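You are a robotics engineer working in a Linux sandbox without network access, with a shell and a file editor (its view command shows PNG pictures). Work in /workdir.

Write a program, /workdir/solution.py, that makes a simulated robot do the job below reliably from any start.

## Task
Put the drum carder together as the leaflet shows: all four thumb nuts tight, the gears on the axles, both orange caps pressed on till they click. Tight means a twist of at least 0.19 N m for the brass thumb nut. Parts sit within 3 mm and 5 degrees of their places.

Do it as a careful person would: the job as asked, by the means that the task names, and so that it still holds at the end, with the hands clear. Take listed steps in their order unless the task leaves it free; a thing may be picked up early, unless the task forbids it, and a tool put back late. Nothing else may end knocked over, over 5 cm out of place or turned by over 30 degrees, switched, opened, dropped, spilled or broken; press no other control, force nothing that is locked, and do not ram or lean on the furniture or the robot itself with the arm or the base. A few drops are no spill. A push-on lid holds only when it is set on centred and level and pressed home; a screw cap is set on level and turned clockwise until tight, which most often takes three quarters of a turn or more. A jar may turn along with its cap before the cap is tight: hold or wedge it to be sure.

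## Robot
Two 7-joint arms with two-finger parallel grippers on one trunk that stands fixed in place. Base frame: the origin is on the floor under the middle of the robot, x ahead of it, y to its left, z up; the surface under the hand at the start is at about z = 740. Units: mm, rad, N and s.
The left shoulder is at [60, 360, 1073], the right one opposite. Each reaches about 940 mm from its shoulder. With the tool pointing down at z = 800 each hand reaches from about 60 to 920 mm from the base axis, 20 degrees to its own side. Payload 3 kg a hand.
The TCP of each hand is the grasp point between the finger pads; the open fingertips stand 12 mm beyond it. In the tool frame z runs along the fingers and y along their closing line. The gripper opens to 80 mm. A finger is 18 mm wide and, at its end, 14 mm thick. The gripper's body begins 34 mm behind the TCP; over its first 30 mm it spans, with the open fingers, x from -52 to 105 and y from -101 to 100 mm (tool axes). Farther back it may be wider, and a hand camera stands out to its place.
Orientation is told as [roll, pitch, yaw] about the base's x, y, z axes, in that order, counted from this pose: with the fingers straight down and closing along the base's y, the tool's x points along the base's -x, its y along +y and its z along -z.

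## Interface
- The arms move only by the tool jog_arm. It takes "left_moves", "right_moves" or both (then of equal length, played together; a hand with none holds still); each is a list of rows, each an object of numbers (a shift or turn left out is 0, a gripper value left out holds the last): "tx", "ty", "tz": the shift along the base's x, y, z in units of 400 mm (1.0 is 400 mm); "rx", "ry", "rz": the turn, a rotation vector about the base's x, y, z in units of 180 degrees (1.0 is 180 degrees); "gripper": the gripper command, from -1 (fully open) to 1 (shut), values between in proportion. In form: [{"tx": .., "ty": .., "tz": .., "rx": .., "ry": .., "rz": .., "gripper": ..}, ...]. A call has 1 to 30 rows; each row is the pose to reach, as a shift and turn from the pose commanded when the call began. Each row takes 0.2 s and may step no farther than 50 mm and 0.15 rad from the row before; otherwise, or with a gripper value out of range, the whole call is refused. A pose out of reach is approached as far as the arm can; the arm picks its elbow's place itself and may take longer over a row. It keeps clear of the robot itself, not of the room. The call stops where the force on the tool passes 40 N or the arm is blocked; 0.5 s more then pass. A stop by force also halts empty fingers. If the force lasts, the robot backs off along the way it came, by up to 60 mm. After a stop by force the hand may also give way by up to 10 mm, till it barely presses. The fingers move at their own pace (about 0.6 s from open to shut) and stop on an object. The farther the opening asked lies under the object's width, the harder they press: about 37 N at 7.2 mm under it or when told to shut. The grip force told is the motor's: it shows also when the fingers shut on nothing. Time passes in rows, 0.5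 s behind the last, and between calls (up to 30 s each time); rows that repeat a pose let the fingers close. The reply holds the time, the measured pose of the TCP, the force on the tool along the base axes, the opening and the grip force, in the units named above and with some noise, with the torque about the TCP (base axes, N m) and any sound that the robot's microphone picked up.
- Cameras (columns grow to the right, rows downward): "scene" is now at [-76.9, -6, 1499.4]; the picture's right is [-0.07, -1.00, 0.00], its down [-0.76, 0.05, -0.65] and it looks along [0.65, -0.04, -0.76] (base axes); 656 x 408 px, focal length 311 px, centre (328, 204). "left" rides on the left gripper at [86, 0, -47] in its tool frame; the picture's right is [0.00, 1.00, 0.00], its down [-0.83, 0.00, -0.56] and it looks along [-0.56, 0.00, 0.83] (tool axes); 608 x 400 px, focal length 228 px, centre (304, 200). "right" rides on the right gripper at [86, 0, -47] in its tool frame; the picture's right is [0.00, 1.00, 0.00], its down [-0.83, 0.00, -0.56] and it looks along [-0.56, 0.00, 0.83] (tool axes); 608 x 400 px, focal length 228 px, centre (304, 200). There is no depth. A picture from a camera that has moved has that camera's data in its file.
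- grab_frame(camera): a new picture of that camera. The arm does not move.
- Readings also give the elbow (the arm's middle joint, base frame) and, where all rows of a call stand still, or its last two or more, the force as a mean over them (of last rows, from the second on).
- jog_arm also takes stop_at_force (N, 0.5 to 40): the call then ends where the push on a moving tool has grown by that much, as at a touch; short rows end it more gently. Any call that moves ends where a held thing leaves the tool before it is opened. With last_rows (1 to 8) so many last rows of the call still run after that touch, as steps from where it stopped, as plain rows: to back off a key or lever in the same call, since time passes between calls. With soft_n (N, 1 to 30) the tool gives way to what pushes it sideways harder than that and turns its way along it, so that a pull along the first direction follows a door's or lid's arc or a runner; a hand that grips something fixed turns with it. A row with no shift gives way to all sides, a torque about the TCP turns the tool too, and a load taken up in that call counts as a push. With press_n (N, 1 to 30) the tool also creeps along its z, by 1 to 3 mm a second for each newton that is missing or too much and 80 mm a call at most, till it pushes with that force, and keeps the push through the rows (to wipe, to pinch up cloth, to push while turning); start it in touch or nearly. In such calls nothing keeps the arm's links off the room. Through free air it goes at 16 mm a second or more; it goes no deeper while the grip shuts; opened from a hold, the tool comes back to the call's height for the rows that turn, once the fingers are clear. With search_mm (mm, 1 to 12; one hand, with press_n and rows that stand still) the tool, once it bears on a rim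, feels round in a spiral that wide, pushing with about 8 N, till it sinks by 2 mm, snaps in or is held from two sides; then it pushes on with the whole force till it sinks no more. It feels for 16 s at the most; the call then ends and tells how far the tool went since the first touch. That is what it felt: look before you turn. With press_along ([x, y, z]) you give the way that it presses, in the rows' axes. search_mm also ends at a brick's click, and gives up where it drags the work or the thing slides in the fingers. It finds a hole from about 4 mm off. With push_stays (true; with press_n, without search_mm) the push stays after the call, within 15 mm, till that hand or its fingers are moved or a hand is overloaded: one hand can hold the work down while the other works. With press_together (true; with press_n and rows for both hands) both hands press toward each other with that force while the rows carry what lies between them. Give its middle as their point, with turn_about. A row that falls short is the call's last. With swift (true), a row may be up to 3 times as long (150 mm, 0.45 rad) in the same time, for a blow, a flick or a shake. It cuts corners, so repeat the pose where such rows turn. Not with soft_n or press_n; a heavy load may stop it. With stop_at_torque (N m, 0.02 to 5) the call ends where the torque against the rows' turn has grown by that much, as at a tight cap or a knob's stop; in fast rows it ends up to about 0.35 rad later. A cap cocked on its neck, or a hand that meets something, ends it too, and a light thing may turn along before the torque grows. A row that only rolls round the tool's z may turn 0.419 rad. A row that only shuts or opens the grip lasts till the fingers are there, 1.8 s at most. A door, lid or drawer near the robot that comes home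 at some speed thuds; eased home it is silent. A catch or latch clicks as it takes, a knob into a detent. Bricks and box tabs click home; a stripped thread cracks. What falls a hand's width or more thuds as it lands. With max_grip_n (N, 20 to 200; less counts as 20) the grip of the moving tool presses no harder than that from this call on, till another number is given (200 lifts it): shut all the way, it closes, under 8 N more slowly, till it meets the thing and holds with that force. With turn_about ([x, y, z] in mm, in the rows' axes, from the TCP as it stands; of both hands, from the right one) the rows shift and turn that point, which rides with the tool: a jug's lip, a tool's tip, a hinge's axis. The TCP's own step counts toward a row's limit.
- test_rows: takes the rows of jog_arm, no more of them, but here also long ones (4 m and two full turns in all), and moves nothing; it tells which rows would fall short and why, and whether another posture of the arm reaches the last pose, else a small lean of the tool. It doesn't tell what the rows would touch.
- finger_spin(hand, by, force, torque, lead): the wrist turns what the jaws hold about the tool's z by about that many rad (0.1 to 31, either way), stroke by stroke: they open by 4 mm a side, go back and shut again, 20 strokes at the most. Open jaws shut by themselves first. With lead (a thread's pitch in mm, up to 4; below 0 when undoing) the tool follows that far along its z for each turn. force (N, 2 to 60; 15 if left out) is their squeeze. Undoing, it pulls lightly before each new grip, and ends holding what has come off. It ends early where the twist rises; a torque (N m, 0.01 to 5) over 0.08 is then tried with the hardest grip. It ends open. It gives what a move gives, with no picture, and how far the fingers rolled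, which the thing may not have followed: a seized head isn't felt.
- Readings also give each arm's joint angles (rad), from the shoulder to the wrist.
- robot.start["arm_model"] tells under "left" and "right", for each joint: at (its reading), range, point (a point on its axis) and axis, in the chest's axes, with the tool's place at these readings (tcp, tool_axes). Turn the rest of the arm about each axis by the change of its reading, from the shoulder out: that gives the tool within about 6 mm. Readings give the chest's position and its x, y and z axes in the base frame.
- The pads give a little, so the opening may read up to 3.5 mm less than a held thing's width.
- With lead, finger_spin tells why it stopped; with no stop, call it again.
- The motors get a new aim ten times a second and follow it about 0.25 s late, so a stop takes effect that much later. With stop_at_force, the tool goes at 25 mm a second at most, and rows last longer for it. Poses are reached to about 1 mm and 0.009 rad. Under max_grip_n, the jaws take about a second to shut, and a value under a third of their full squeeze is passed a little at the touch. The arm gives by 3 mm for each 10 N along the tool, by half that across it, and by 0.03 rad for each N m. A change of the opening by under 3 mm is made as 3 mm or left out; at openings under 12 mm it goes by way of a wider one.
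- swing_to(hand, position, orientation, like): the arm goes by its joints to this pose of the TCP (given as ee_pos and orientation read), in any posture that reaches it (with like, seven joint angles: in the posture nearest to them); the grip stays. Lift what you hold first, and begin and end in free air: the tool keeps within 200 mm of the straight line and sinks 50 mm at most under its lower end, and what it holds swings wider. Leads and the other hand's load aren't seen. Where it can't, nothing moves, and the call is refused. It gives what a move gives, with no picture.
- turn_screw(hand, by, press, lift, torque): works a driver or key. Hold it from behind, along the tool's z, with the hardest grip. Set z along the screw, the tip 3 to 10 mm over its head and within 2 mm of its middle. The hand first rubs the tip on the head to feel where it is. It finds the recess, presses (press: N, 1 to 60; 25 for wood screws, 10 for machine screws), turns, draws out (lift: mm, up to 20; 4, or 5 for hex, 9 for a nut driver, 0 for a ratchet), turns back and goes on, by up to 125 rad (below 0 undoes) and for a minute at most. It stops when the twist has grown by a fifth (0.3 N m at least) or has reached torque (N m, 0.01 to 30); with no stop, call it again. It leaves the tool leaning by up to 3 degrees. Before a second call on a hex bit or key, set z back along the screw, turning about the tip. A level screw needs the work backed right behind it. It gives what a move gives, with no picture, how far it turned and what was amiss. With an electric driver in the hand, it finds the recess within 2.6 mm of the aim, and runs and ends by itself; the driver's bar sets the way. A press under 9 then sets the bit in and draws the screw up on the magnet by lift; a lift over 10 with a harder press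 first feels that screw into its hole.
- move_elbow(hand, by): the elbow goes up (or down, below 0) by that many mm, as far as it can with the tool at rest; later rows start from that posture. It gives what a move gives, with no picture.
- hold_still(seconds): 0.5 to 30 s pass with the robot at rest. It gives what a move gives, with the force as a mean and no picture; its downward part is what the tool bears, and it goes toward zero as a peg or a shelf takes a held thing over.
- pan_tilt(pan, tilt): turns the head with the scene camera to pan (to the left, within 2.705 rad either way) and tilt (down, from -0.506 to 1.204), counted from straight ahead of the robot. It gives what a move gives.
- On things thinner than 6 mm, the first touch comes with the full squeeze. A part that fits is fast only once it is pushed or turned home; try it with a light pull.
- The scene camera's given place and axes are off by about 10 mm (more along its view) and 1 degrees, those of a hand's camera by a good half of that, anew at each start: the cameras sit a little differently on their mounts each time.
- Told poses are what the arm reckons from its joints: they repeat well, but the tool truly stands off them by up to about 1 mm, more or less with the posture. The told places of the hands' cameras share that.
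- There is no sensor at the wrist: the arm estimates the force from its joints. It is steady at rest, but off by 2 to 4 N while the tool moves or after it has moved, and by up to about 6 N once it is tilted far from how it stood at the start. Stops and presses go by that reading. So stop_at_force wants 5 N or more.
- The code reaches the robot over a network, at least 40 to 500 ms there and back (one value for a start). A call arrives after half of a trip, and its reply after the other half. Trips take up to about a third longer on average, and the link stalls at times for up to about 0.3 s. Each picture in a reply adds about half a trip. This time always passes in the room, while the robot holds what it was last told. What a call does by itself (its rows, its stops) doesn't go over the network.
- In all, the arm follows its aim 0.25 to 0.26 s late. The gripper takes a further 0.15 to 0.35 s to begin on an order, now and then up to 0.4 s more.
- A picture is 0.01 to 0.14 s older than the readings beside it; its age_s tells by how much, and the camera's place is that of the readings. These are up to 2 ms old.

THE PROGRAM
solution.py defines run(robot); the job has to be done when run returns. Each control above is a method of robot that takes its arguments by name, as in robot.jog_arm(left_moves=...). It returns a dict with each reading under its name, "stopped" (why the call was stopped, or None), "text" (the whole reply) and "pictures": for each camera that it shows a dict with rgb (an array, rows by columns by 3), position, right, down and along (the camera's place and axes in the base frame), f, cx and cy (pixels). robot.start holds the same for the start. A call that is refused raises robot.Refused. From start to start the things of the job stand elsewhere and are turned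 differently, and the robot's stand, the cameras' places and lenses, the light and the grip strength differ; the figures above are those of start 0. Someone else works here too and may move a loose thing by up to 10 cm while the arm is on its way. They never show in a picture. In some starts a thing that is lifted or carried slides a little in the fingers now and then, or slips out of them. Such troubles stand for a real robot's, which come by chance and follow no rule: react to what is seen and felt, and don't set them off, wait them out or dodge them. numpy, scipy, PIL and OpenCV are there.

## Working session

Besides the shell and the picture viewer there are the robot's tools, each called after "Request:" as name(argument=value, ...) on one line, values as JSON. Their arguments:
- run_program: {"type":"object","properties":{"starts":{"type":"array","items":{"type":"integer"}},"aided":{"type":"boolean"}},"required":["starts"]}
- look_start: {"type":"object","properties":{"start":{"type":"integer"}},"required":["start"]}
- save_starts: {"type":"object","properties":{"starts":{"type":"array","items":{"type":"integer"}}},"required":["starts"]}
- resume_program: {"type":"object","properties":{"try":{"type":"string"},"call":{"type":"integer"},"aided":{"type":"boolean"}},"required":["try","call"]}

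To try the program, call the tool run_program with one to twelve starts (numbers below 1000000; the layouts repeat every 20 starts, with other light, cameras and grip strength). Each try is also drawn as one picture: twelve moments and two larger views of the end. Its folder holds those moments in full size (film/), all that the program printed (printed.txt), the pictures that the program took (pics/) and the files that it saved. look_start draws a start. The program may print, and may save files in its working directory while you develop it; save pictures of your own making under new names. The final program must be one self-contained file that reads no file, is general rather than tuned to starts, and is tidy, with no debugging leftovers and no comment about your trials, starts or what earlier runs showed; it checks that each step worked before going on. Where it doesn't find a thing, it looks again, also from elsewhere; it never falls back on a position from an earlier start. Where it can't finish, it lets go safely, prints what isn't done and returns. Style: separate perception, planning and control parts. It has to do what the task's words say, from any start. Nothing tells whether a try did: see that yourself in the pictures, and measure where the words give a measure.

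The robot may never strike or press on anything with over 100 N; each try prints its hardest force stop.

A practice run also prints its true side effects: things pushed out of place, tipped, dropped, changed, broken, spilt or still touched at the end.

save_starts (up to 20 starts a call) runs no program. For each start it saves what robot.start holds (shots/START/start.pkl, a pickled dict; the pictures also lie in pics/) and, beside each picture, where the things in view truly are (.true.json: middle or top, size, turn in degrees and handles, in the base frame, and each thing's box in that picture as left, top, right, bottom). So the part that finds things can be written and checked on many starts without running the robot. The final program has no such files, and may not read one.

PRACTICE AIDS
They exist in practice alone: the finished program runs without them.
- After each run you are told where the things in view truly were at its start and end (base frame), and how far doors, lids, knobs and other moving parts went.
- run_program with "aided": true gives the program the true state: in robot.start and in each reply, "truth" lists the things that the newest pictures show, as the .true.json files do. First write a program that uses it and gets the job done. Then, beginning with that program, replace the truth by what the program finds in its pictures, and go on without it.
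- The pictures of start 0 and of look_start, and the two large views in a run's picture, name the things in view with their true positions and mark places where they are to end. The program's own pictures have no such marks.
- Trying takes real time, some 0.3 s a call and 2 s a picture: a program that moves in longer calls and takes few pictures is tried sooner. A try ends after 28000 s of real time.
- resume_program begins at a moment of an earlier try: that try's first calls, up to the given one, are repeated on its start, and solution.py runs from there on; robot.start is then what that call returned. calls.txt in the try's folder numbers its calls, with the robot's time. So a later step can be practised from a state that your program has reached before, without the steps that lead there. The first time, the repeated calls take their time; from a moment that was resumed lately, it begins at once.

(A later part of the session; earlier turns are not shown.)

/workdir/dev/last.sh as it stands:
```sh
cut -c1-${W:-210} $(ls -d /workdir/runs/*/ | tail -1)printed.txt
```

Request:
resume_program(try="018_start0", call=329)

```text
start 0: the program ran to its end; ended at 708 s after 28 calls; force stops 1, the hardest at 40 N; side effects: dc gear is still touched; dc crank is still touched; picture: runs/020_start0/film.png
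truly, at the start (base frame, mm): carder side wall middle [727.0, 132.0, 781.0], turned -18.0 degrees; green bearing rail middle [698.0, 46.0, 761.0], turned -18.0 degrees; carder side wall middle [712.0, 88.0, 781.0], turned -18.0 degrees; green bearing rail middle [686.0, 8.0, 761.0], turned -18.0 degrees; carder feed chute middle [541.0, 177.0, 769.0], turned -108.0 degrees; large carding drum middle [589.0, -349.0, 797.0], turned -108.0 degrees; small carding drum middle [405.0, -320.0, 777.0], turned -108.0 degrees; packer brush bar middle [500.0, 52.0, 759.0], turned -108.0 degrees; red drum guard middle [516.0, 104.0, 759.0], turned -108.0 degrees; large white gear middle [440.0, -131.0, 799.0], turned -108.0 degrees; black crank gear middle [395.0, -222.0, 787.0], turned -108.0 degrees; brass thumb nut middle [396.0, 17.0, 748.0], turned -128.0 degrees; brass thumb nut middle [422.0, 87.0, 748.0], turned -174.0 degrees; brass thumb nut middle [419.0, 170.0, 747.0], turned 180.0 degrees; brass thumb nut middle [494.0, -218.0, 754.0], turned -161.0 degrees; orange axle cap middle [599.0, 118.0, 755.0], turned -108.0 degrees
truly, at the end (base frame, mm): carder side wall middle [611.0, -133.0, 799.0], turned -108.0 degrees; green bearing rail middle [677.0, -154.0, 836.0], turned -108.0 degrees; carder side wall middle [677.0, -155.0, 799.0], turned -108.0 degrees; green bearing rail middle [612.0, -134.0, 836.0], turned -108.0 degrees; carder feed chute middle [673.0, -55.0, 790.0], turned -108.0 degrees; large carding drum middle [616.0, -153.0, 824.0], turned -108.0 degrees; small carding drum middle [638.0, -88.0, 824.0], turned -108.0 degrees; packer brush bar middle [622.0, -213.0, 848.0], turned -108.0 degrees; red drum guard middle [664.0, -82.0, 848.0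], turned -108.0 degrees; large white gear middle [440.0, -133.0, 798.0], turned -108.0 degrees; black crank gear middle [505.0, -116.0, 822.0], turned -109.0 degrees; brass thumb nut middle [396.0, 17.0, 748.0], turned -128.0 degrees; brass thumb nut middle [422.0, 87.0, 748.0], turned -173.0 degrees; brass thumb nut middle [419.0, 170.0, 747.0], turned 180.0 degrees; brass thumb nut middle [635.0, -61.0, 860.0], turned 175.0 degrees; orange axle cap middle [583.0, 71.0, 755.0], turned -108.0 degrees
   spin [-75.39 -35.54  96.75] zyx [26.24 -0.88 -0.45] [-0.1 -1.1  0.1] [0.17, -0.06, 0.01] 631.9 
head pan, tilt: [-0.068, 0.862]
fingers rolled: 17.977
strokes: 7 38.8 None [0.803, 0.585, -0.353, 1.813, 0.246, 0.799, 2.073]
   spin [-75.58 -35.83  95.05] zyx [166.67   0.66  -0.2 ] [-1.3  0.  -1.3] [-0.01, -0.18, -0.04] 670.4 st rose to the torque asked for
head pan, tilt: [-0.068, 0.862]
fingers rolled: 3.77
strokes: 4
stopped: the twist at the wrist rose to the torque asked for 38.8 the twist at the wrist rose to the torque asked for [0.374, 0.557, 0.119, 1.822, -0.106, 0.775, -0.155]
t=671.5 right err [635.1 -61.  871.1] zyx [-139.49   -0.52 -179.43] F [-1.3, 0.0, -1.3] M [-0.01, -0.18, -0.04] w 38.8 0.0  {}
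  fit nut0 [-0.96  0.8   0.51  0.57 -0.39  0.  ] 0.9 114 [0.31 0.26 0.48 0.77 0.77 1.  ]
  seat nut0 [-76.46 -35.16  93.51] zyx [-0.    0.66  0.19]
== saved nut0 at 677.1
  fit base [-0.87  1.16 -0.12  0.02 -0.02  0.33] 0.81 139 [0.15 0.16 0.19 0.08 0.08 0.11]
PICK black left [(4.5, 'white'), (42.4, 'board'), (124.1, 'large')] 521
  fit black [-0.46 -0.57 -0.76 -3.47  1.17 -0.14] 0.84 362 [0.1  0.06 0.31 0.18 0.34 0.22]
  at [-0.64  0.05 -0.23  0.27  0.21 -0.12]
t=700.3 left err [ 406.6 -225.7  803.3] zyx [-14.82 -44.58 175.13] F [-0.7, -0.7, 0.8] M [0.19, -0.2, 0.07] w 42.8 37.1  {}
  grasp err [ 0.57 -0.13  0.34 -0.06  0.29 -0.21]
t=703.6 left err [ 406.1 -225.6  953.6] zyx [-14.82 -44.92 174.9 ] F [-0.8, 0.7, -1.8] M [-0.01, -0.27, -0.03] w 42.8 37.2  {}
  inhand black [ 0.09  0.04  0.04  0.   -0.03 -0.01] 0.62 82 [0.38 0.05 0.23 0.05 0.2  0.05]
PUT black [(6.4, 'rail1'), (6.4, 'wall0'), (12.5, 'small')] [(-8.3, 'white'), (31.4, 'small'), (33.5, 'large')] 542
short once
SHORT [0.616, 0.607, 0.178, 1.929, -1.848, 0.368, -1.011] 848, 0.368, -1.011]
left_elbow: [253.0, 204.9, 1286.0]
right_ee_pos: [419.4, -449.4, 1050.2]
right_orientation: [0.002, -0.004, -0.003]
right_force: [-0.6, -0.3, -0.6]
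right_torque: [0.13, -0.19, -0.03]
right_width: 80.0
right_grasp_force: 0.0
right_joint angles: [-0.049, -0.538, -0.19, 2.649, -0.11, 1.023, -0.152]
right_elbow: [-33.0, -371.2, 1385.8]
left joints allow a turn about the tool's z of: [2.793, -3.665]
chest position: [-0.4, 0.5, 1073.1]
chest axes: [[1.0, 0.0, 0.0004], [0.0, 1.0, -0.0004], [-0.0004, 0.0004, 1.0]]
head pan, tilt: [-0.068, 0.862]
stops so far: 1, the hardest at 40 N
```

```bash
cd /workdir; W=200 sh dev/last.sh | grep -v "^t=\|  at \|grasp err" | head -52
```

```text
   spin [-75.39 -35.54  96.75] zyx [26.24 -0.88 -0.45] [-0.1 -1.1  0.1] [0.17, -0.06, 0.01] 631.9 
head pan, tilt: [-0.068, 0.862]
fingers rolled: 17.977
strokes: 7 38.8 None [0.803, 0.585, -0.353, 1.813, 0.246, 0.799, 2.073]
   spin [-75.58 -35.83  95.05] zyx [166.67   0.66  -0.2 ] [-1.3  0.  -1.3] [-0.01, -0.18, -0.04] 670.4 st rose to the torque asked for
head pan, tilt: [-0.068, 0.862]
fingers rolled: 3.77
strokes: 4
stopped: the twist at the wrist rose to the torque asked for 38.8 the twist at the wrist rose to the torque asked for [0.374, 0.557, 0.119, 1.822, -0.106, 0.775, -0.155]
  fit nut0 [-0.96  0.8   0.51  0.57 -0.39  0.  ] 0.9 114 [0.31 0.26 0.48 0.77 0.77 1.  ]
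  seat nut0 [-76.46 -35.16  93.51] zyx [-0.    0.66  0.19]
== saved nut0 at 677.1
  fit base [-0.87  1.16 -0.12  0.02 -0.02  0.33] 0.81 139 [0.15 0.16 0.19 0.08 0.08 0.11]
PICK black left [(4.5, 'white'), (42.4, 'board'), (124.1, 'large')] 521
  fit black [-0.46 -0.57 -0.76 -3.47  1.17 -0.14] 0.84 362 [0.1  0.06 0.31 0.18 0.34 0.22]
  inhand black [ 0.09  0.04  0.04  0.   -0.03 -0.01] 0.62 82 [0.38 0.05 0.23 0.05 0.2  0.05]
PUT black [(6.4, 'rail1'), (6.4, 'wall0'), (12.5, 'small')] [(-8.3, 'white'), (31.4, 'small'), (33.5, 'large')] 542
short once
SHORT [0.616, 0.607, 0.178, 1.929, -1.848, 0.368, -1.011] 848, 0.368, -1.011]
left_elbow: [253.0, 204.9, 1286.0]
right_ee_pos: [419.4, -449.4, 1050.2]
right_orientation: [0.002, -0.004, -0.003]
right_force: [-0.6, -0.3, -0.6]
right_torque: [0.13, -0.19, -0.03]
right_width: 80.0
right_grasp_force: 0.0
right_joint angles: [-0.049, -0.538, -0.19, 2.649, -0.11, 1.023, -0.152]
right_elbow: [-33.0, -371.2, 1385.8]
left joints allow a turn about the tool's z of: [2.793, -3.665]
chest position: [-0.4, 0.5, 1073.1]
chest axes: [[1.0, 0.0, 0.0004], [0.0, 1.0, -0.0004], [-0.0004, 0.0004, 1.0]]
head pan, tilt: [-0.068, 0.862]
stops so far: 1, the hardest at 40 N
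```

```bash
cd /workdir; ls; ls dev dev/src runs; cat dev/src/a_geometry.py
```

```text
dev
pics
runs
shots
solution.py
start0
truths.txt
dev:
base.py
cal0.py
exp_ctl.py
last.sh
m1.txt
mk.sh
off.py
quiet.txt
sheet.py
src
state_111.2.pkl
state_156.5.pkl
state_208.3.pkl
state_23.8.pkl
state_255.2.pkl
state_295.9.pkl
state_302.9.pkl
state_338.0.pkl
state_352.4.pkl
state_378.9.pkl
state_407.8.pkl
state_41.9.pkl
state_418.8.pkl
state_447.4.pkl
state_475.6.pkl
state_48.3.pkl
state_49.0.pkl
state_567.0.pkl
state_631.9.pkl
state_677.1.pkl
state_75.5.pkl
state_89.7.pkl
t1.py
tools.py

dev/src:
a_geometry.py
b_models.py
c_edges.py

runs:
002_start1
003_start0
004_start16
005_start0
006_start0
007_start0
008_start0
009_start0
010_start0
011_start0
012_start0
013_start0
014_start0
015_start0
016_start0
017_start0
018_start0
019_start0
020_start0
import itertools
from dataclasses import dataclass, field

import cv2
import numpy as np
from scipy.optimize import least_squares
from scipy.spatial.transform import Rotation


# =====================================================================================
# Geometry: poses are 4 x 4 matrices, lengths are in mm
# =====================================================================================

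EX, EY, EZ = np.eye(3)


def unit(v):
    v = np.asarray(v, float)
    return v / np.maximum(np.linalg.norm(v, axis=-1, keepdims=True), 1e-12)


def pose(position=(0, 0, 0), rotation=np.eye(3)):
    T = np.eye(4)
    T[:3, :3], T[:3, 3] = rotation, position
    return T


def shift(x=0.0, y=0.0, z=0.0):
    return pose((x, y, z))


def turn(axis, degrees):
    return pose(rotation=Rotation.from_rotvec(unit(axis) * np.radians(degrees)).as_matrix())


def inverse(T):
    return pose(-T[:3, :3].T @ T[:3, 3], T[:3, :3].T)


def apply(T, points):
    return np.asarray(points, float) @ T[:3, :3].T + T[:3, 3]


def moved(T, offset):
    """T shifted along the base axes."""
    return pose(T[:3, 3] + offset, T[:3, :3])


def twisted(T, twist):
    """T shifted by twist[:3] and turned about its own origin by twist[3:], in base axes."""
    return pose(T[:3, 3] + twist[:3], Rotation.from_rotvec(twist[3:]).as_matrix() @ T[:3, :3])


def twist_between(A, B):
    return np.r_[B[:3, 3] - A[:3, 3], Rotation.from_matrix(B[:3, :3] @ A[:3, :3].T).as_rotvec()]


def gap(A, B):
    """Distance in mm and angle in degrees between two poses."""
    twist = twist_between(A, B)
    return np.linalg.norm(twist[:3]), np.degrees(np.linalg.norm(twist[3:]))


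def angle(a, b):
    return np.degrees(np.arccos(np.clip(unit(a) @ unit(b), -1, 1)))


def heading(v):
    return np.degrees(np.arctan2(v[1], v[0]))


def wrap(degrees):
    return (degrees + 180) % 360 - 180


def nearest_rotation(M):
    u, _, vt = np.linalg.svd(M)
    return u @ vt


def aligned(T, own_axis, direction):
    """T turned about its origin by the least angle that lays own_axis along direction."""
    now = T[:3, :3] @ own_axis
    normal = np.cross(now, unit(direction))
    if np.linalg.norm(normal) < 1e-9:
        normal = np.cross(now, np.roll(np.abs(now), 1) + [0.3, 0.2, 0.1])
    return twisted(T, np.r_[0, 0, 0, unit(normal) * np.radians(angle(now, direction))])


def spread(length, step):
    """Evenly spaced midpoints of an interval that is centred on zero."""
    count = max(1, int(round(length / step)))
    return ((np.arange(count) + 0.5) / count - 0.5) * length


class Box:
    """A block between two limits on each axis. Only outlined solids have edges to match."""

    def __init__(self, x, y, z, colour=None, outlined=True):
        limits = np.array([x, y, z], float)
        self.centre, self.half = limits.mean(1), np.abs(limits[:, 1] - limits[:, 0]) / 2
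        self.colour, self.outlined = colour, outlined

    def distance(self, points):
        q = np.abs(points - self.centre) - self.half
        return np.linalg.norm(np.maximum(q, 0), axis=-1) + np.minimum(q.max(-1), 0)

    def blocks(self, points, eye):
        ray = eye - points
        ray = np.where(np.abs(ray) < 1e-9, 1e-9, ray)
        a = (self.centre - self.half - points) / ray
        b = (self.centre + self.half - points) / ray
        return np.maximum(np.minimum(a, b).max(-1), 0) < np.minimum(np.maximum(a, b).min(-1), 1)

    def surface(self, step):
        """Points on the faces, with their normals."""
        points, normals = [], []
        for k, side in itertools.product(range(3), (-1, 1)):
            axes = [[side * h] if i == k else spread(2 * h, step) for i, h in enumerate(self.half)]
            grid = np.stack(np.meshgrid(*axes), -1).reshape(-1, 3)
            points.append(self.centre + grid)
            normals.append(np.tile(side * np.eye(3)[k], (len(grid), 1)))
        return np.vstack(points), np.vstack(normals)

    def hull(self, step):
        """Points on the faces, edges and corners."""
        axes = [np.linspace(-h, h, int(np.ceil(2 * h / step)) + 1) for h in self.half]
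        grid = np.stack(np.meshgrid(*axes), -1).reshape(-1, 3)
        return self.centre + grid[(np.abs(grid) > self.half - 1e-6).any(1)]

    def edges(self, eye, step):
        """Edges that face the eye: points, tangents, outward directions, and if on the outline."""
        found = []
        for k, si, sj in itertools.product(range(3), (-1, 1), (-1, 1)):
            i, j = (k + 1) % 3, (k + 2) % 3
            ni, nj, along = si * np.eye(3)[i], sj * np.eye(3)[j], np.eye(3)[k]
            points = (self.centre + ni * self.half[i] + nj * self.half[j]
                      + spread(2 * self.half[k] - 1, step)[:, None] * along)
            found.append(facing_edge(points, along, ni, nj, 2 * self.half[j], 2 * self.half[i], eye))
        return found


class Rod:
    """A cylinder along axis 0, 1 or 2, between two limits, through the point centre."""

    def __init__(self, axis, radius, limits, centre=(0, 0, 0), colour=None, outlined=True, ends=(-1, 1)):
        self.axis, self.a, self.b = np.roll(np.eye(3), -axis, 0)
        self.radius, self.half = radius, abs(limits[1] - limits[0]) / 2
        self.centre = np.array(centre, float)
        self.centre[axis] = np.mean(limits)
        self.colour, self.outlined, self.ends = colour, outlined, ends

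    def distance(self, points):
        d = points - self.centre
        q = np.stack([np.hypot(d @ self.a, d @ self.b) - self.radius, np.abs(d @ self.axis) - self.half], -1)
        return np.linalg.norm(np.maximum(q, 0), axis=-1) + np.minimum(q.max(-1), 0)

    def blocks(self, points, eye):
        frame = np.stack([self.a, self.b, self.axis], 1)
        start, ray = (points - self.centre) @ frame, (eye - points) @ frame
        ray = np.where(np.abs(ray) < 1e-9, 1e-9, ray)
        square = (ray[..., :2] ** 2).sum(-1)
        middle = -(start[..., :2] * ray[..., :2]).sum(-1) / square
        reach = middle ** 2 - ((start[..., :2] ** 2).sum(-1) - self.radius ** 2) / square
        root = np.sqrt(np.maximum(reach, 0))
        a, b = (-self.half - start[..., 2]) / ray[..., 2], (self.half - start[..., 2]) / ray[..., 2]
        first = np.maximum(np.maximum(middle - root, np.minimum(a, b)), 0)
        return (reach > 0) & (first < np.minimum(np.minimum(middle + root, np.maximum(a, b)), 1))

    def ring(self, radius, step):
        turns = spread(2 * np.pi, min(step / max(radius, 1e-6), 0.55))
        return np.cos(turns)[:, None] * self.a + np.sin(turns)[:, None] * self.b

    def surface(self, step):
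        out = self.ring(self.radius, step)
        levels = spread(2 * self.half, step)
        points = [self.centre + out * self.radius + h * self.axis for h in levels]
        normals = [out] * len(levels)
        for side, r in itertools.product((-1, 1), spread(self.radius, step) + self.radius / 2):
            points.append(self.centre + self.ring(r, step) * r + side * self.half * self.axis)
            normals.append(np.tile(side * self.axis, (len(points[-1]), 1)))
        return np.vstack(points), np.vstack(normals)

    def hull(self, step):
        rim = self.centre + self.ring(self.radius, step) * self.radius
        return np.vstack([self.surface(step)[0], rim + self.half * self.axis, rim - self.half * self.axis])

    def edges(self, eye, step):
        out = self.ring(self.radius, step)
        found = [facing_edge(self.centre + out * self.radius + side * self.half * self.axis,
                             np.cross(self.axis, out), out, side * self.axis,
                             2 * self.half, 2 * self.radius, eye) for side in self.ends]
        x, y = (eye - self.centre) @ self.a, (eye - self.centre) @ self.b
        if np.hypot(x, y) > 1.2 * self.radius:
            for side in (-1, 1):
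                t = np.arctan2(y, x) + side * np.arccos(self.radius / np.hypot(x, y))
                normal = np.cos(t) * self.a + np.sin(t) * self.b
                points = self.centre + normal * self.radius + spread(2 * self.half, step)[:, None] * self.axis
                found.append(np.hstack([points, np.tile(np.r_[self.axis, normal, 1], (len(points), 1))]))
        return found


def facing_edge(points, tangent, n1, n2, width1, width2, eye):
    """Rows of point, tangent, outward direction and outline flag for an edge between two faces.

    A crease is left out where one of its faces is too narrow in view to tell its edges apart."""
    tangent, n1, n2 = (np.broadcast_to(v, points.shape) for v in (tangent, n1, n2))
    sight = eye - points
    distance = np.linalg.norm(sight, axis=1)
    w1, w2 = ((n * sight).sum(1) * w / distance ** 2 for n, w in ((n1, width1), (n2, width2)))
    outline = (w1 > 0) != (w2 > 0)
    keep = outline | (np.minimum(w1, w2) > 0.013)
    return np.hstack([points, tangent, unit(n1 + n2), outline[:, None]])[keep]


class Mark:
    """An outline on a face: a hole's mouth or the border of an inlay."""

    def __init__(self, points, tangents, normal):
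        self.points, self.tangents, self.normal = points, tangents, np.array(normal, float)

    @classmethod
    def circle(cls, centre, normal, radius):
        rod = Rod(int(np.argmax(np.abs(normal))), radius, (0, 0))
        out = rod.ring(radius, 2.0)
        return cls(np.array(centre, float) + out * radius, np.cross(rod.axis, out), normal)

    @classmethod
    def line(cls, corners, normal):
        points, tangents = [], []
        for a, b in zip(np.array(corners[:-1], float), np.array(corners[1:], float)):
            places = spread(np.linalg.norm(b - a) - 1, 4.0)
            points.append((a + b) / 2 + places[:, None] * unit(b - a))
            tangents.append(np.tile(unit(b - a), (len(places), 1)))
        return cls(np.vstack(points), np.vstack(tangents), normal)

    def edges(self, eye, step):
        rows = np.hstack([self.points, self.tangents, np.tile(np.r_[self.normal, 0], (len(self.points), 1))])
        return [rows[unit(eye - self.points) @ self.normal > 0.3]]


class Shape:
    """A rigid thing made of solids, with marks on their faces and cuts where edges are missing."""

    def __init__(self, solids, marks=(), cuts=(), bulk=(), step=4.0):
        self.solids, self.marks, self.cuts, self.step = list(solids), list(marks), list(cuts), step
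        self.body = self.solids + list(bulk)
        self.points = np.vstack([s.hull(6.0) for s in self.body])
        self.low, self.high = self.points.min(0), self.points.max(0)
        self.centre = (self.low + self.high) / 2
        self.radius = np.linalg.norm(self.points - self.centre, axis=1).max()

    def distance(self, points):
        return np.min([s.distance(points) for s in self.body], 0)

    def blocks(self, points, eye):
        return np.any([s.blocks(points, eye) for s in self.solids], 0)

    def edges(self, eye):
        """The edge samples that the shape itself does not hide from the eye."""
        rows = np.vstack([e for s in self.solids if s.outlined for e in s.edges(eye, self.step)]
                         + [np.zeros((0, 10))])
        for cut in self.cuts:
            rows = rows[cut.distance(rows[:, :3]) > 0]
        rows = np.vstack([rows] + [e for m in self.marks for e in m.edges(eye, self.step)])
        return rows[~self.blocks(rows[:, :3] + 0.6 * rows[:, 6:9], eye)]
```

```bash
cd /workdir; cat dev/src/b_models.py; cat dev/src/c_edges.py
```

```text
# =====================================================================================
# The kit and the hand. The carder's frame lies on top of the base, amid the four studs:
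# x runs from the chute to the brush, y from the front to the back, z up. Every part is
# described as it stands in the finished carder, about an origin of its own.
# =====================================================================================

UP, DOWN = (0, 0, 1), (0, 0, -1)
STUD_X, STUD_Y, STUD_TOP = 76.0, 34.0, 102.0
PIN_X, PIN_Y, PIN_TOP = -102.0, 12.0, 12.0
BASE_THICKNESS = 14.5
WALL_TOP, RAIL_TOP, BAR_TOP = 62.0, 76.0, 86.0
SMALL_AXLE_X, LARGE_AXLE_X, AXLE_Z, AXLE_TIP = -51.0, 18.0, 56.5, -90.5
NOTCH, NOTCH_DEPTH = 5.4, 10.5


def base_shape(D={}):
    g = lambda k, v: D.get(k, v)
    x0, x1, y, t = g('x0', -122.0), g('x1', 122.0), g('y', 52.0), g('t', BASE_THICKNESS)
    solids = [Box((x0, x1), (-y, y), (-t, 0), "wood")]
    solids += [Rod(2, g('r', 2.9), (0, g('top', STUD_TOP)), (sx * g('sx', STUD_X), sy * g('sy', STUD_Y), 0), "steel", ends=(1,))
               for sx, sy in itertools.product((-1, 1), (-1, 1))]
    solids += [Rod(2, g('pr', 2.9), (0, g('pt', PIN_TOP)), (g('px', PIN_X), sy * g('py', PIN_Y), 0), "steel", ends=(1,)) for sy in (-1, 1)]
    a, b, c, d = g('a', -36.0), g('b', 36.0), g('c', -14.0), g('d', -3.5)
    label = Mark.line([(a, -y, c), (b, -y, c), (b, -y, d), (a, -y, d), (a, -y, c)], (0, -1, 0))
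    return Shape(solids, [label], step=5.0)


def holes(places, top, bottom, radius=3.5):
    return [Mark.circle((x, y, z), normal, radius) for x, y in places for z, normal in ((top, UP), (bottom, DOWN))]


def wall_shape(D={}):
    g = lambda k, v: D.get(k, v)
    l, t, h = g('l', 88), g('t', 7), g('h', 31)
    n, nd = g('n', NOTCH), g('nd', NOTCH_DEPTH)
    marks, cuts = holes([(-g('hx', STUD_X), 0), (g('hx', STUD_X), 0)], h, -h, g('hr', 3.2)), []
    for x in (g('x1', SMALL_AXLE_X), g('x2', LARGE_AXLE_X)):
        cuts.append(Box((x - n, x + n), (-8, 8), (h - nd, h + 1)))
        marks += [Mark.line([(x + s * n, -t, h), (x + s * n, t, h)], UP) for s in (-1, 1)]
        w, d = g('w', 11.5), g('d', 19)
        marks += [Mark.line([(x - w, s * t, h), (x - w, s * t, h - d), (x + w, s * t, h - d), (x + w, s * t, h)], (0, s, 0))
                  for s in (-1, 1)]
    return Shape([Box((-l, l), (-t, t), (-h, h), "walnut")], marks, cuts)


def rail_shape(D={}):
    g = lambda k, v: D.get(k, v)
    l, t, h = g('l', 88), g('t', 7), g('h', 7)
    return Shape([Box((-l, l), (-t, t), (-h, h), "green")], holes([(-g('hx', STUD_X), 0), (g('hx', STUD_X), 0)], h, -h, g('hr', 3.2)))


def guard_shape(D={}):
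    g = lambda k, v: D.get(k, v)
    t, l, h = g('t', 7), g('l', 44), g('h', 5)
    return Shape([Box((-t, t), (-l, l), (-h, h), "red"), Box((t, g('px', 28)), (-g('py', 25), g('py', 25)), (-h, g('pz', 0)), "red")],
                 holes([(0, -g('hy', STUD_Y)), (0, g('hy', STUD_Y))], h, -h, g('hr', 3.2)))


def brush_shape(D={}):
    g = lambda k, v: D.get(k, v)
    t, l, h = g('t', 7), g('l', 44), g('h', 5)
    return Shape([Box((-t, t), (-l, l), (-h, h), "wood"), Box((g('px', -14), -t), (-g('py', 23), g('py', 23)), (g('p0', -4), g('p1', 3)), "black")],
                 holes([(0, -g('hy', STUD_Y)), (0, g('hy', STUD_Y))], h, -h, g('hr', 3.2)))


def chute_shape(D={}):
    g = lambda k, v: D.get(k, v)
    bx, by, z0, z1, z2 = g('bx', 14), g('by', 22), g('z0', 32.5), g('z1', 34), g('z2', 44)
    x0, x1, x2, y = g('x0', -20), g('x1', 38), g('x2', 20), g('y', 25)
    return Shape([Box((-bx, bx), (-by, by), (0, z0), "wood"), Box((x0, x1), (-y, y), (z0, z1), "steel"),
                  Box((x0, x2), (-y, -y + 1.5), (z1, z2), "steel"), Box((x0, x2), (y - 1.5, y), (z1, z2), "steel")], step=3.0)


def drum_shape(radius, colour):
    """radius is that of the wooden core. Cloth and wire teeth lie around it."""
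    return Shape([Rod(1, radius + 1.3, (-22, 22), colour=colour), Rod(1, radius, (-24.1, 24.1), colour="wood"),
                  Rod(1, 8, (-25.3, 25.3), outlined=False),
                  Rod(1, 4.7, (AXLE_TIP + 0.5, -25.3), colour="steel", ends=(-1,)),
                  Rod(1, 4.7, (25.3, 42), colour="steel", ends=(1,))],
                 bulk=[Rod(1, radius + 6, (-25, 25))], step=3.0)


def gear_shape(radius, colour, crank=False):
    solids = [Rod(1, radius, (-5.1, 5.1), colour=colour), Rod(1, 10.8, (-17.7, -5), colour=colour, ends=(-1,)),
              Rod(1, 10.8, (5, 17.6), colour=colour, ends=(1,))]
    if crank:
        solids += [Box((-6, 6), (-17.7, -12.5), (-45.5, -8), colour), Rod(1, 6.7, (-47.5, -17.7), (0, 0, -39.2), "wood", ends=(-1,))]
    return Shape(solids, [Mark.circle((0, -17.7, 0), (0, -1, 0), 5), Mark.circle((0, 17.6, 0), (0, 1, 0), 5)], step=3.0)


def nut_shape(D={}):
    g = lambda k, v: D.get(k, v)
    return Shape([Rod(2, g('r', 12.7), (g('z0', -3), 7), colour="brass"), Rod(2, g('br', 7), (-7, g('z0', -3)), colour="brass", ends=(-1,))],
                 holes([(0, 0)], 7, -7, g('hr', 2.8)), step=2.5)


def cap_shape(D={}):
    g = lambda k, v: D.get(k, v)
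    h = g('h', 8.5)
    return Shape([Rod(1, g('r', 9), (-h, h), colour="orange")], [Mark.circle((0, h, 0), (0, 1, 0), g('hr', 5.3))], step=2.0)


def finger_shape(width):
    """Both fingers in the tool frame."""
    solids = []
    for s in (-1, 1):
        inner = width / 2
        solids += [Box((-9, 9), (s * inner, s * (inner + 14)), (-6, 12)),
                   Box((-9.5, 9.5), (s * (inner + 7), s * (inner + 20)), (-14, -6)),
                   Box((-10, 10), (s * (inner + 11), s * (inner + 25)), (-22, -14)),
                   Box((-10.5, 10.5), (s * (inner + 8), s * (inner + 26)), (-34, -22))]
    return Shape(solids)


def hand_shape(width):
    """The fingers, the gripper's body, its camera and the wrist in the tool frame."""
    return Shape(finger_shape(width).solids + [
        Box((-21, 21), (-101, 101), (-50, -34)), Box((-26, 26), (-102, 102), (-75, -50)),
        Box((-32, 32), (-102, 102), (-104, -75)), Box((-52, -26), (-18, 18), (-82, -45)),
        Box((78, 107), (-15, 15), (-84, -49)), Box((26, 78), (-15, 15), (-110, -60)),
        Rod(2, 48, (-150, -104)), Rod(2, 85, (-260, -150))])


# =====================================================================================
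# Perception: cameras
# =====================================================================================

class Camera:
    """How a camera truly sits, as a shift and turn from its told place, in its own axes."""

    def __init__(self):
        self.error = np.zeros(6)


class View:
    """One picture, with the place of its camera and of the hand that carries it."""

    def __init__(self, picture, camera, tool=None, width=80.0):
        self.rgb = np.asarray(picture["rgb"], np.uint8)
        self.told = pose(picture["position"], nearest_rotation(
            np.column_stack([picture["right"], picture["down"], picture["along"]])))
        self.f, self.centre = float(picture["f"]), np.array([picture["cx"], picture["cy"]]) - 0.5
        self.size = np.array(self.rgb.shape[1::-1])
        self.camera, self.tool, self.width = camera, tool, width
        self.carried, self.cache = [], {}

    def frame(self, error=None):
        error = self.camera.error if error is None else error
        return self.told @ pose(error[:3], Rotation.from_rotvec(error[3:]).as_matrix())

    @property
    def eye(self):
        return self.frame()[:3, 3]

    def project(self, points):
        """Pixels and depths of points in the base frame."""
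        T = self.frame()
        local = (np.asarray(points, float) - T[:3, 3]) @ T[:3, :3]
        depth = local[..., 2]
        return self.centre + self.f * local[..., :2] / np.maximum(depth, 1.0)[..., None], depth

    def rays(self, pixels, error=None):
        flat = (np.asarray(pixels, float) - self.centre) / self.f
        return unit(np.concatenate([flat, np.ones_like(flat[..., :1])], -1) @ self.frame(error)[:3, :3].T)

    def at_height(self, pixels, z):
        rays = self.rays(pixels)
        return self.eye + rays * ((z - self.eye[2]) / np.minimum(rays[..., 2], -1e-3))[..., None]

    def contains(self, pixels, depth, margin=3):
        return (depth > 20) & ((pixels >= margin) & (pixels < self.size - 1 - margin)).all(-1)

    def remembered(self, name, make):
        if name not in self.cache:
            self.cache[name] = make()
        return self.cache[name]

    @property
    def tones(self):
        """Brightness and two colour differences, lightly smoothed, for finding edges."""
        def make():
            root = np.sqrt(self.rgb.astype(np.float32) + 12)
            r, g, b = cv2.split(root * (10 / np.median(root)))
            return cv2.merge([cv2.GaussianBlur((r + g + b) / 3, (0, 0), 0.5),
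                              cv2.GaussianBlur(r - g, (0, 0), 0.7), cv2.GaussianBlur((r + g) / 2 - b, (0, 0), 0.7) * 0.7])
        return self.remembered("tones", make)

    @property
    def own_hand(self):
        """True where the picture shows the fingers or the gripper's body."""
        def make():
            mask = np.zeros(self.rgb.shape[:2], np.uint8)
            if self.tool is not None:
                for solid in finger_shape(self.width).solids + [Box((-21, 21), (-101, 101), (-36, -34))]:
                    pixels, _ = self.project(apply(self.tool, solid.hull(300.0)))
                    cv2.fillConvexPoly(mask, cv2.convexHull(np.round(pixels).astype(np.int32)), 1)
                mask = cv2.dilate(mask, np.ones((9, 9), np.uint8))
            return mask > 0
        return self.remembered("hand", make)

    def shows(self, points, others=()):
        """Which points lie in the picture, hidden neither by the hand nor by the others."""
        pixels, depth = self.project(points)
        shown = self.contains(pixels, depth)
        columns, rows = np.round(pixels[shown]).astype(int).T
        shown[shown] = ~self.own_hand[rows, columns]
        eye = self.eye
        for shape, T in others:
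            if shown.any():
                back = inverse(T)
                shown[shown] = ~shape.blocks(apply(back, points[shown]), apply(back, eye))
        return shown


def sample(image, pixels):
    flat = pixels.reshape(-1, 2).astype(np.float32)
    padded = np.resize(flat, (-(-len(flat) // 256) * 256, 2)).reshape(-1, 256, 2)
    values = cv2.remap(image, padded[..., 0], padded[..., 1], cv2.INTER_LINEAR, borderMode=cv2.BORDER_REPLICATE)
    return values.reshape((-1,) + image.shape[2:])[:len(flat)].reshape(pixels.shape[:-1] + image.shape[2:])


# =====================================================================================
# Perception: fitting a shape to the edges in the pictures
# =====================================================================================

class EdgeSearch:
    """The picture's edges that lie near a shape's edges, searched across each of them."""
    PEAKS, STRIDE, FAINT = 4, 0.5, 0.14

    def __init__(self, view, shape, T, others, reach):
        rows = shape.edges(apply(inverse(T), view.eye))
        points = apply(T, rows[:, :3])
        lifted = points + 0.6 * rows[:, 6:9] @ T[:3, :3].T
        pixels, _ = view.project(points)
        along = view.project(points + 0.5 * rows[:, 3:6] @ T[:3, :3].T)[0] - pixels
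        others = list(others) + [load for load in view.carried if load[0] is not shape]
        keep = view.shows(lifted, others) & (np.linalg.norm(along, axis=1) > 0.08)
        self.view, self.local, self.pixels = view, rows[keep, :3], pixels[keep]
        if not keep.any():
            return
        along = unit(along[keep])
        self.across = np.column_stack([-along[:, 1], along[:, 0]])
        steps = np.arange(-reach - 1.5, reach + 1.6, self.STRIDE)
        grid = (self.pixels[:, None, None] + steps[:, None, None] * self.across[:, None, None]
                + np.array([-1.6, -0.8, 0, 0.8, 1.6])[:, None] * along[:, None, None])
        profile = sample(view.tones, grid).mean(2)
        slope = np.linalg.norm(profile[:, 3:] - profile[:, :-3], axis=2) / (3 * self.STRIDE)
        left, middle, right = slope[:, :-2], slope[:, 1:-1], slope[:, 2:]
        places = (steps[2:-3] + self.STRIDE / 2
                  + self.STRIDE * np.clip(0.5 * (right - left) / np.maximum(2 * middle - left - right, 1e-6), -1, 1))
        height = np.where((middle >= left) & (middle > right), middle, 0)
        best = np.argsort(-height, 1)[:, :self.PEAKS]
        height = np.take_along_axis(height, best, 1)
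        self.places = np.take_along_axis(places, best, 1)
        self.strength = height ** 2 / (height ** 2 + self.FAINT ** 2) * np.sqrt(height / (height[:, :1] + 1e-6))

    def misfit(self, T, blur, local=None):
        """Distance of each sample to its likely edge, its weight, and its derivative by a twist of T."""
        points = apply(T, self.local if local is None else local)
        pixels, depth = self.view.project(points)
        away = self.places - ((pixels - self.pixels) * self.across).sum(1)[:, None]
        belief = self.strength * np.exp(-0.5 * (away / blur) ** 2)
        total = belief.sum(1)
        flat = (pixels - self.view.centre) / self.view.f
        push = np.column_stack([self.across, -(self.across * flat).sum(1)]) * (self.view.f / depth)[:, None]
        push = push @ self.view.frame()[:3, :3].T
        return ((belief * away).sum(1) / (total + 1e-9), total / (total + 0.25),
                np.hstack([push, np.cross(points - T[:3, 3], push)]))


@dataclass
class Fit:
    pose: np.ndarray
    score: float
    count: int
    spread: np.ndarray


def fit_edges(shape, start, views, others=(), slack=(5, 5, 5, 5, 5, 5), reaches=(5, 3, 2), expected=None, axes=np.eye(3)):
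    """The pose near start at which the shape's edges match the pictures best.

    slack is how far the pose may lie from the expected one (mm and degrees along the base axes).
    The score is the share of the edges that were found, between 0 and 1."""
    axes = np.kron(np.eye(2), axes)
    stiffness = axes @ np.diag(1 / (np.array(slack, float) * np.r_[1, 1, 1, np.radians([1, 1, 1])]) ** 2) @ axes.T
    expected = start if expected is None else expected
    T, searches, normal = start, [], stiffness
    for reach in reaches:
        searches = [s for s in (EdgeSearch(v, shape, T, others, reach) for v in views) if len(s.local)]
        if not searches:
            return Fit(start, 0.0, 0, np.array(slack, float))
        for blur in np.geomspace(0.6 * reach, max(0.3 * reach, 0.7), 5):
            away, weight, change = (np.concatenate(x) for x in zip(*(s.misfit(T, blur) for s in searches)))
            weighted = change * weight[:, None]
            normal = weighted.T @ change + stiffness
            T = twisted(T, np.linalg.solve(normal, weighted.T @ away + stiffness @ twist_between(T, expected)))
    weight = np.concatenate([s.misfit(T, 0.7)[1] for s in searches])
    doubt = np.sqrt(np.diag(axes.T @ np.linalg.inv(normal) @ axes))
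    return Fit(T, float(weight.mean() / 0.8), len(weight), np.r_[doubt[:3], np.degrees(doubt[3:])])
```

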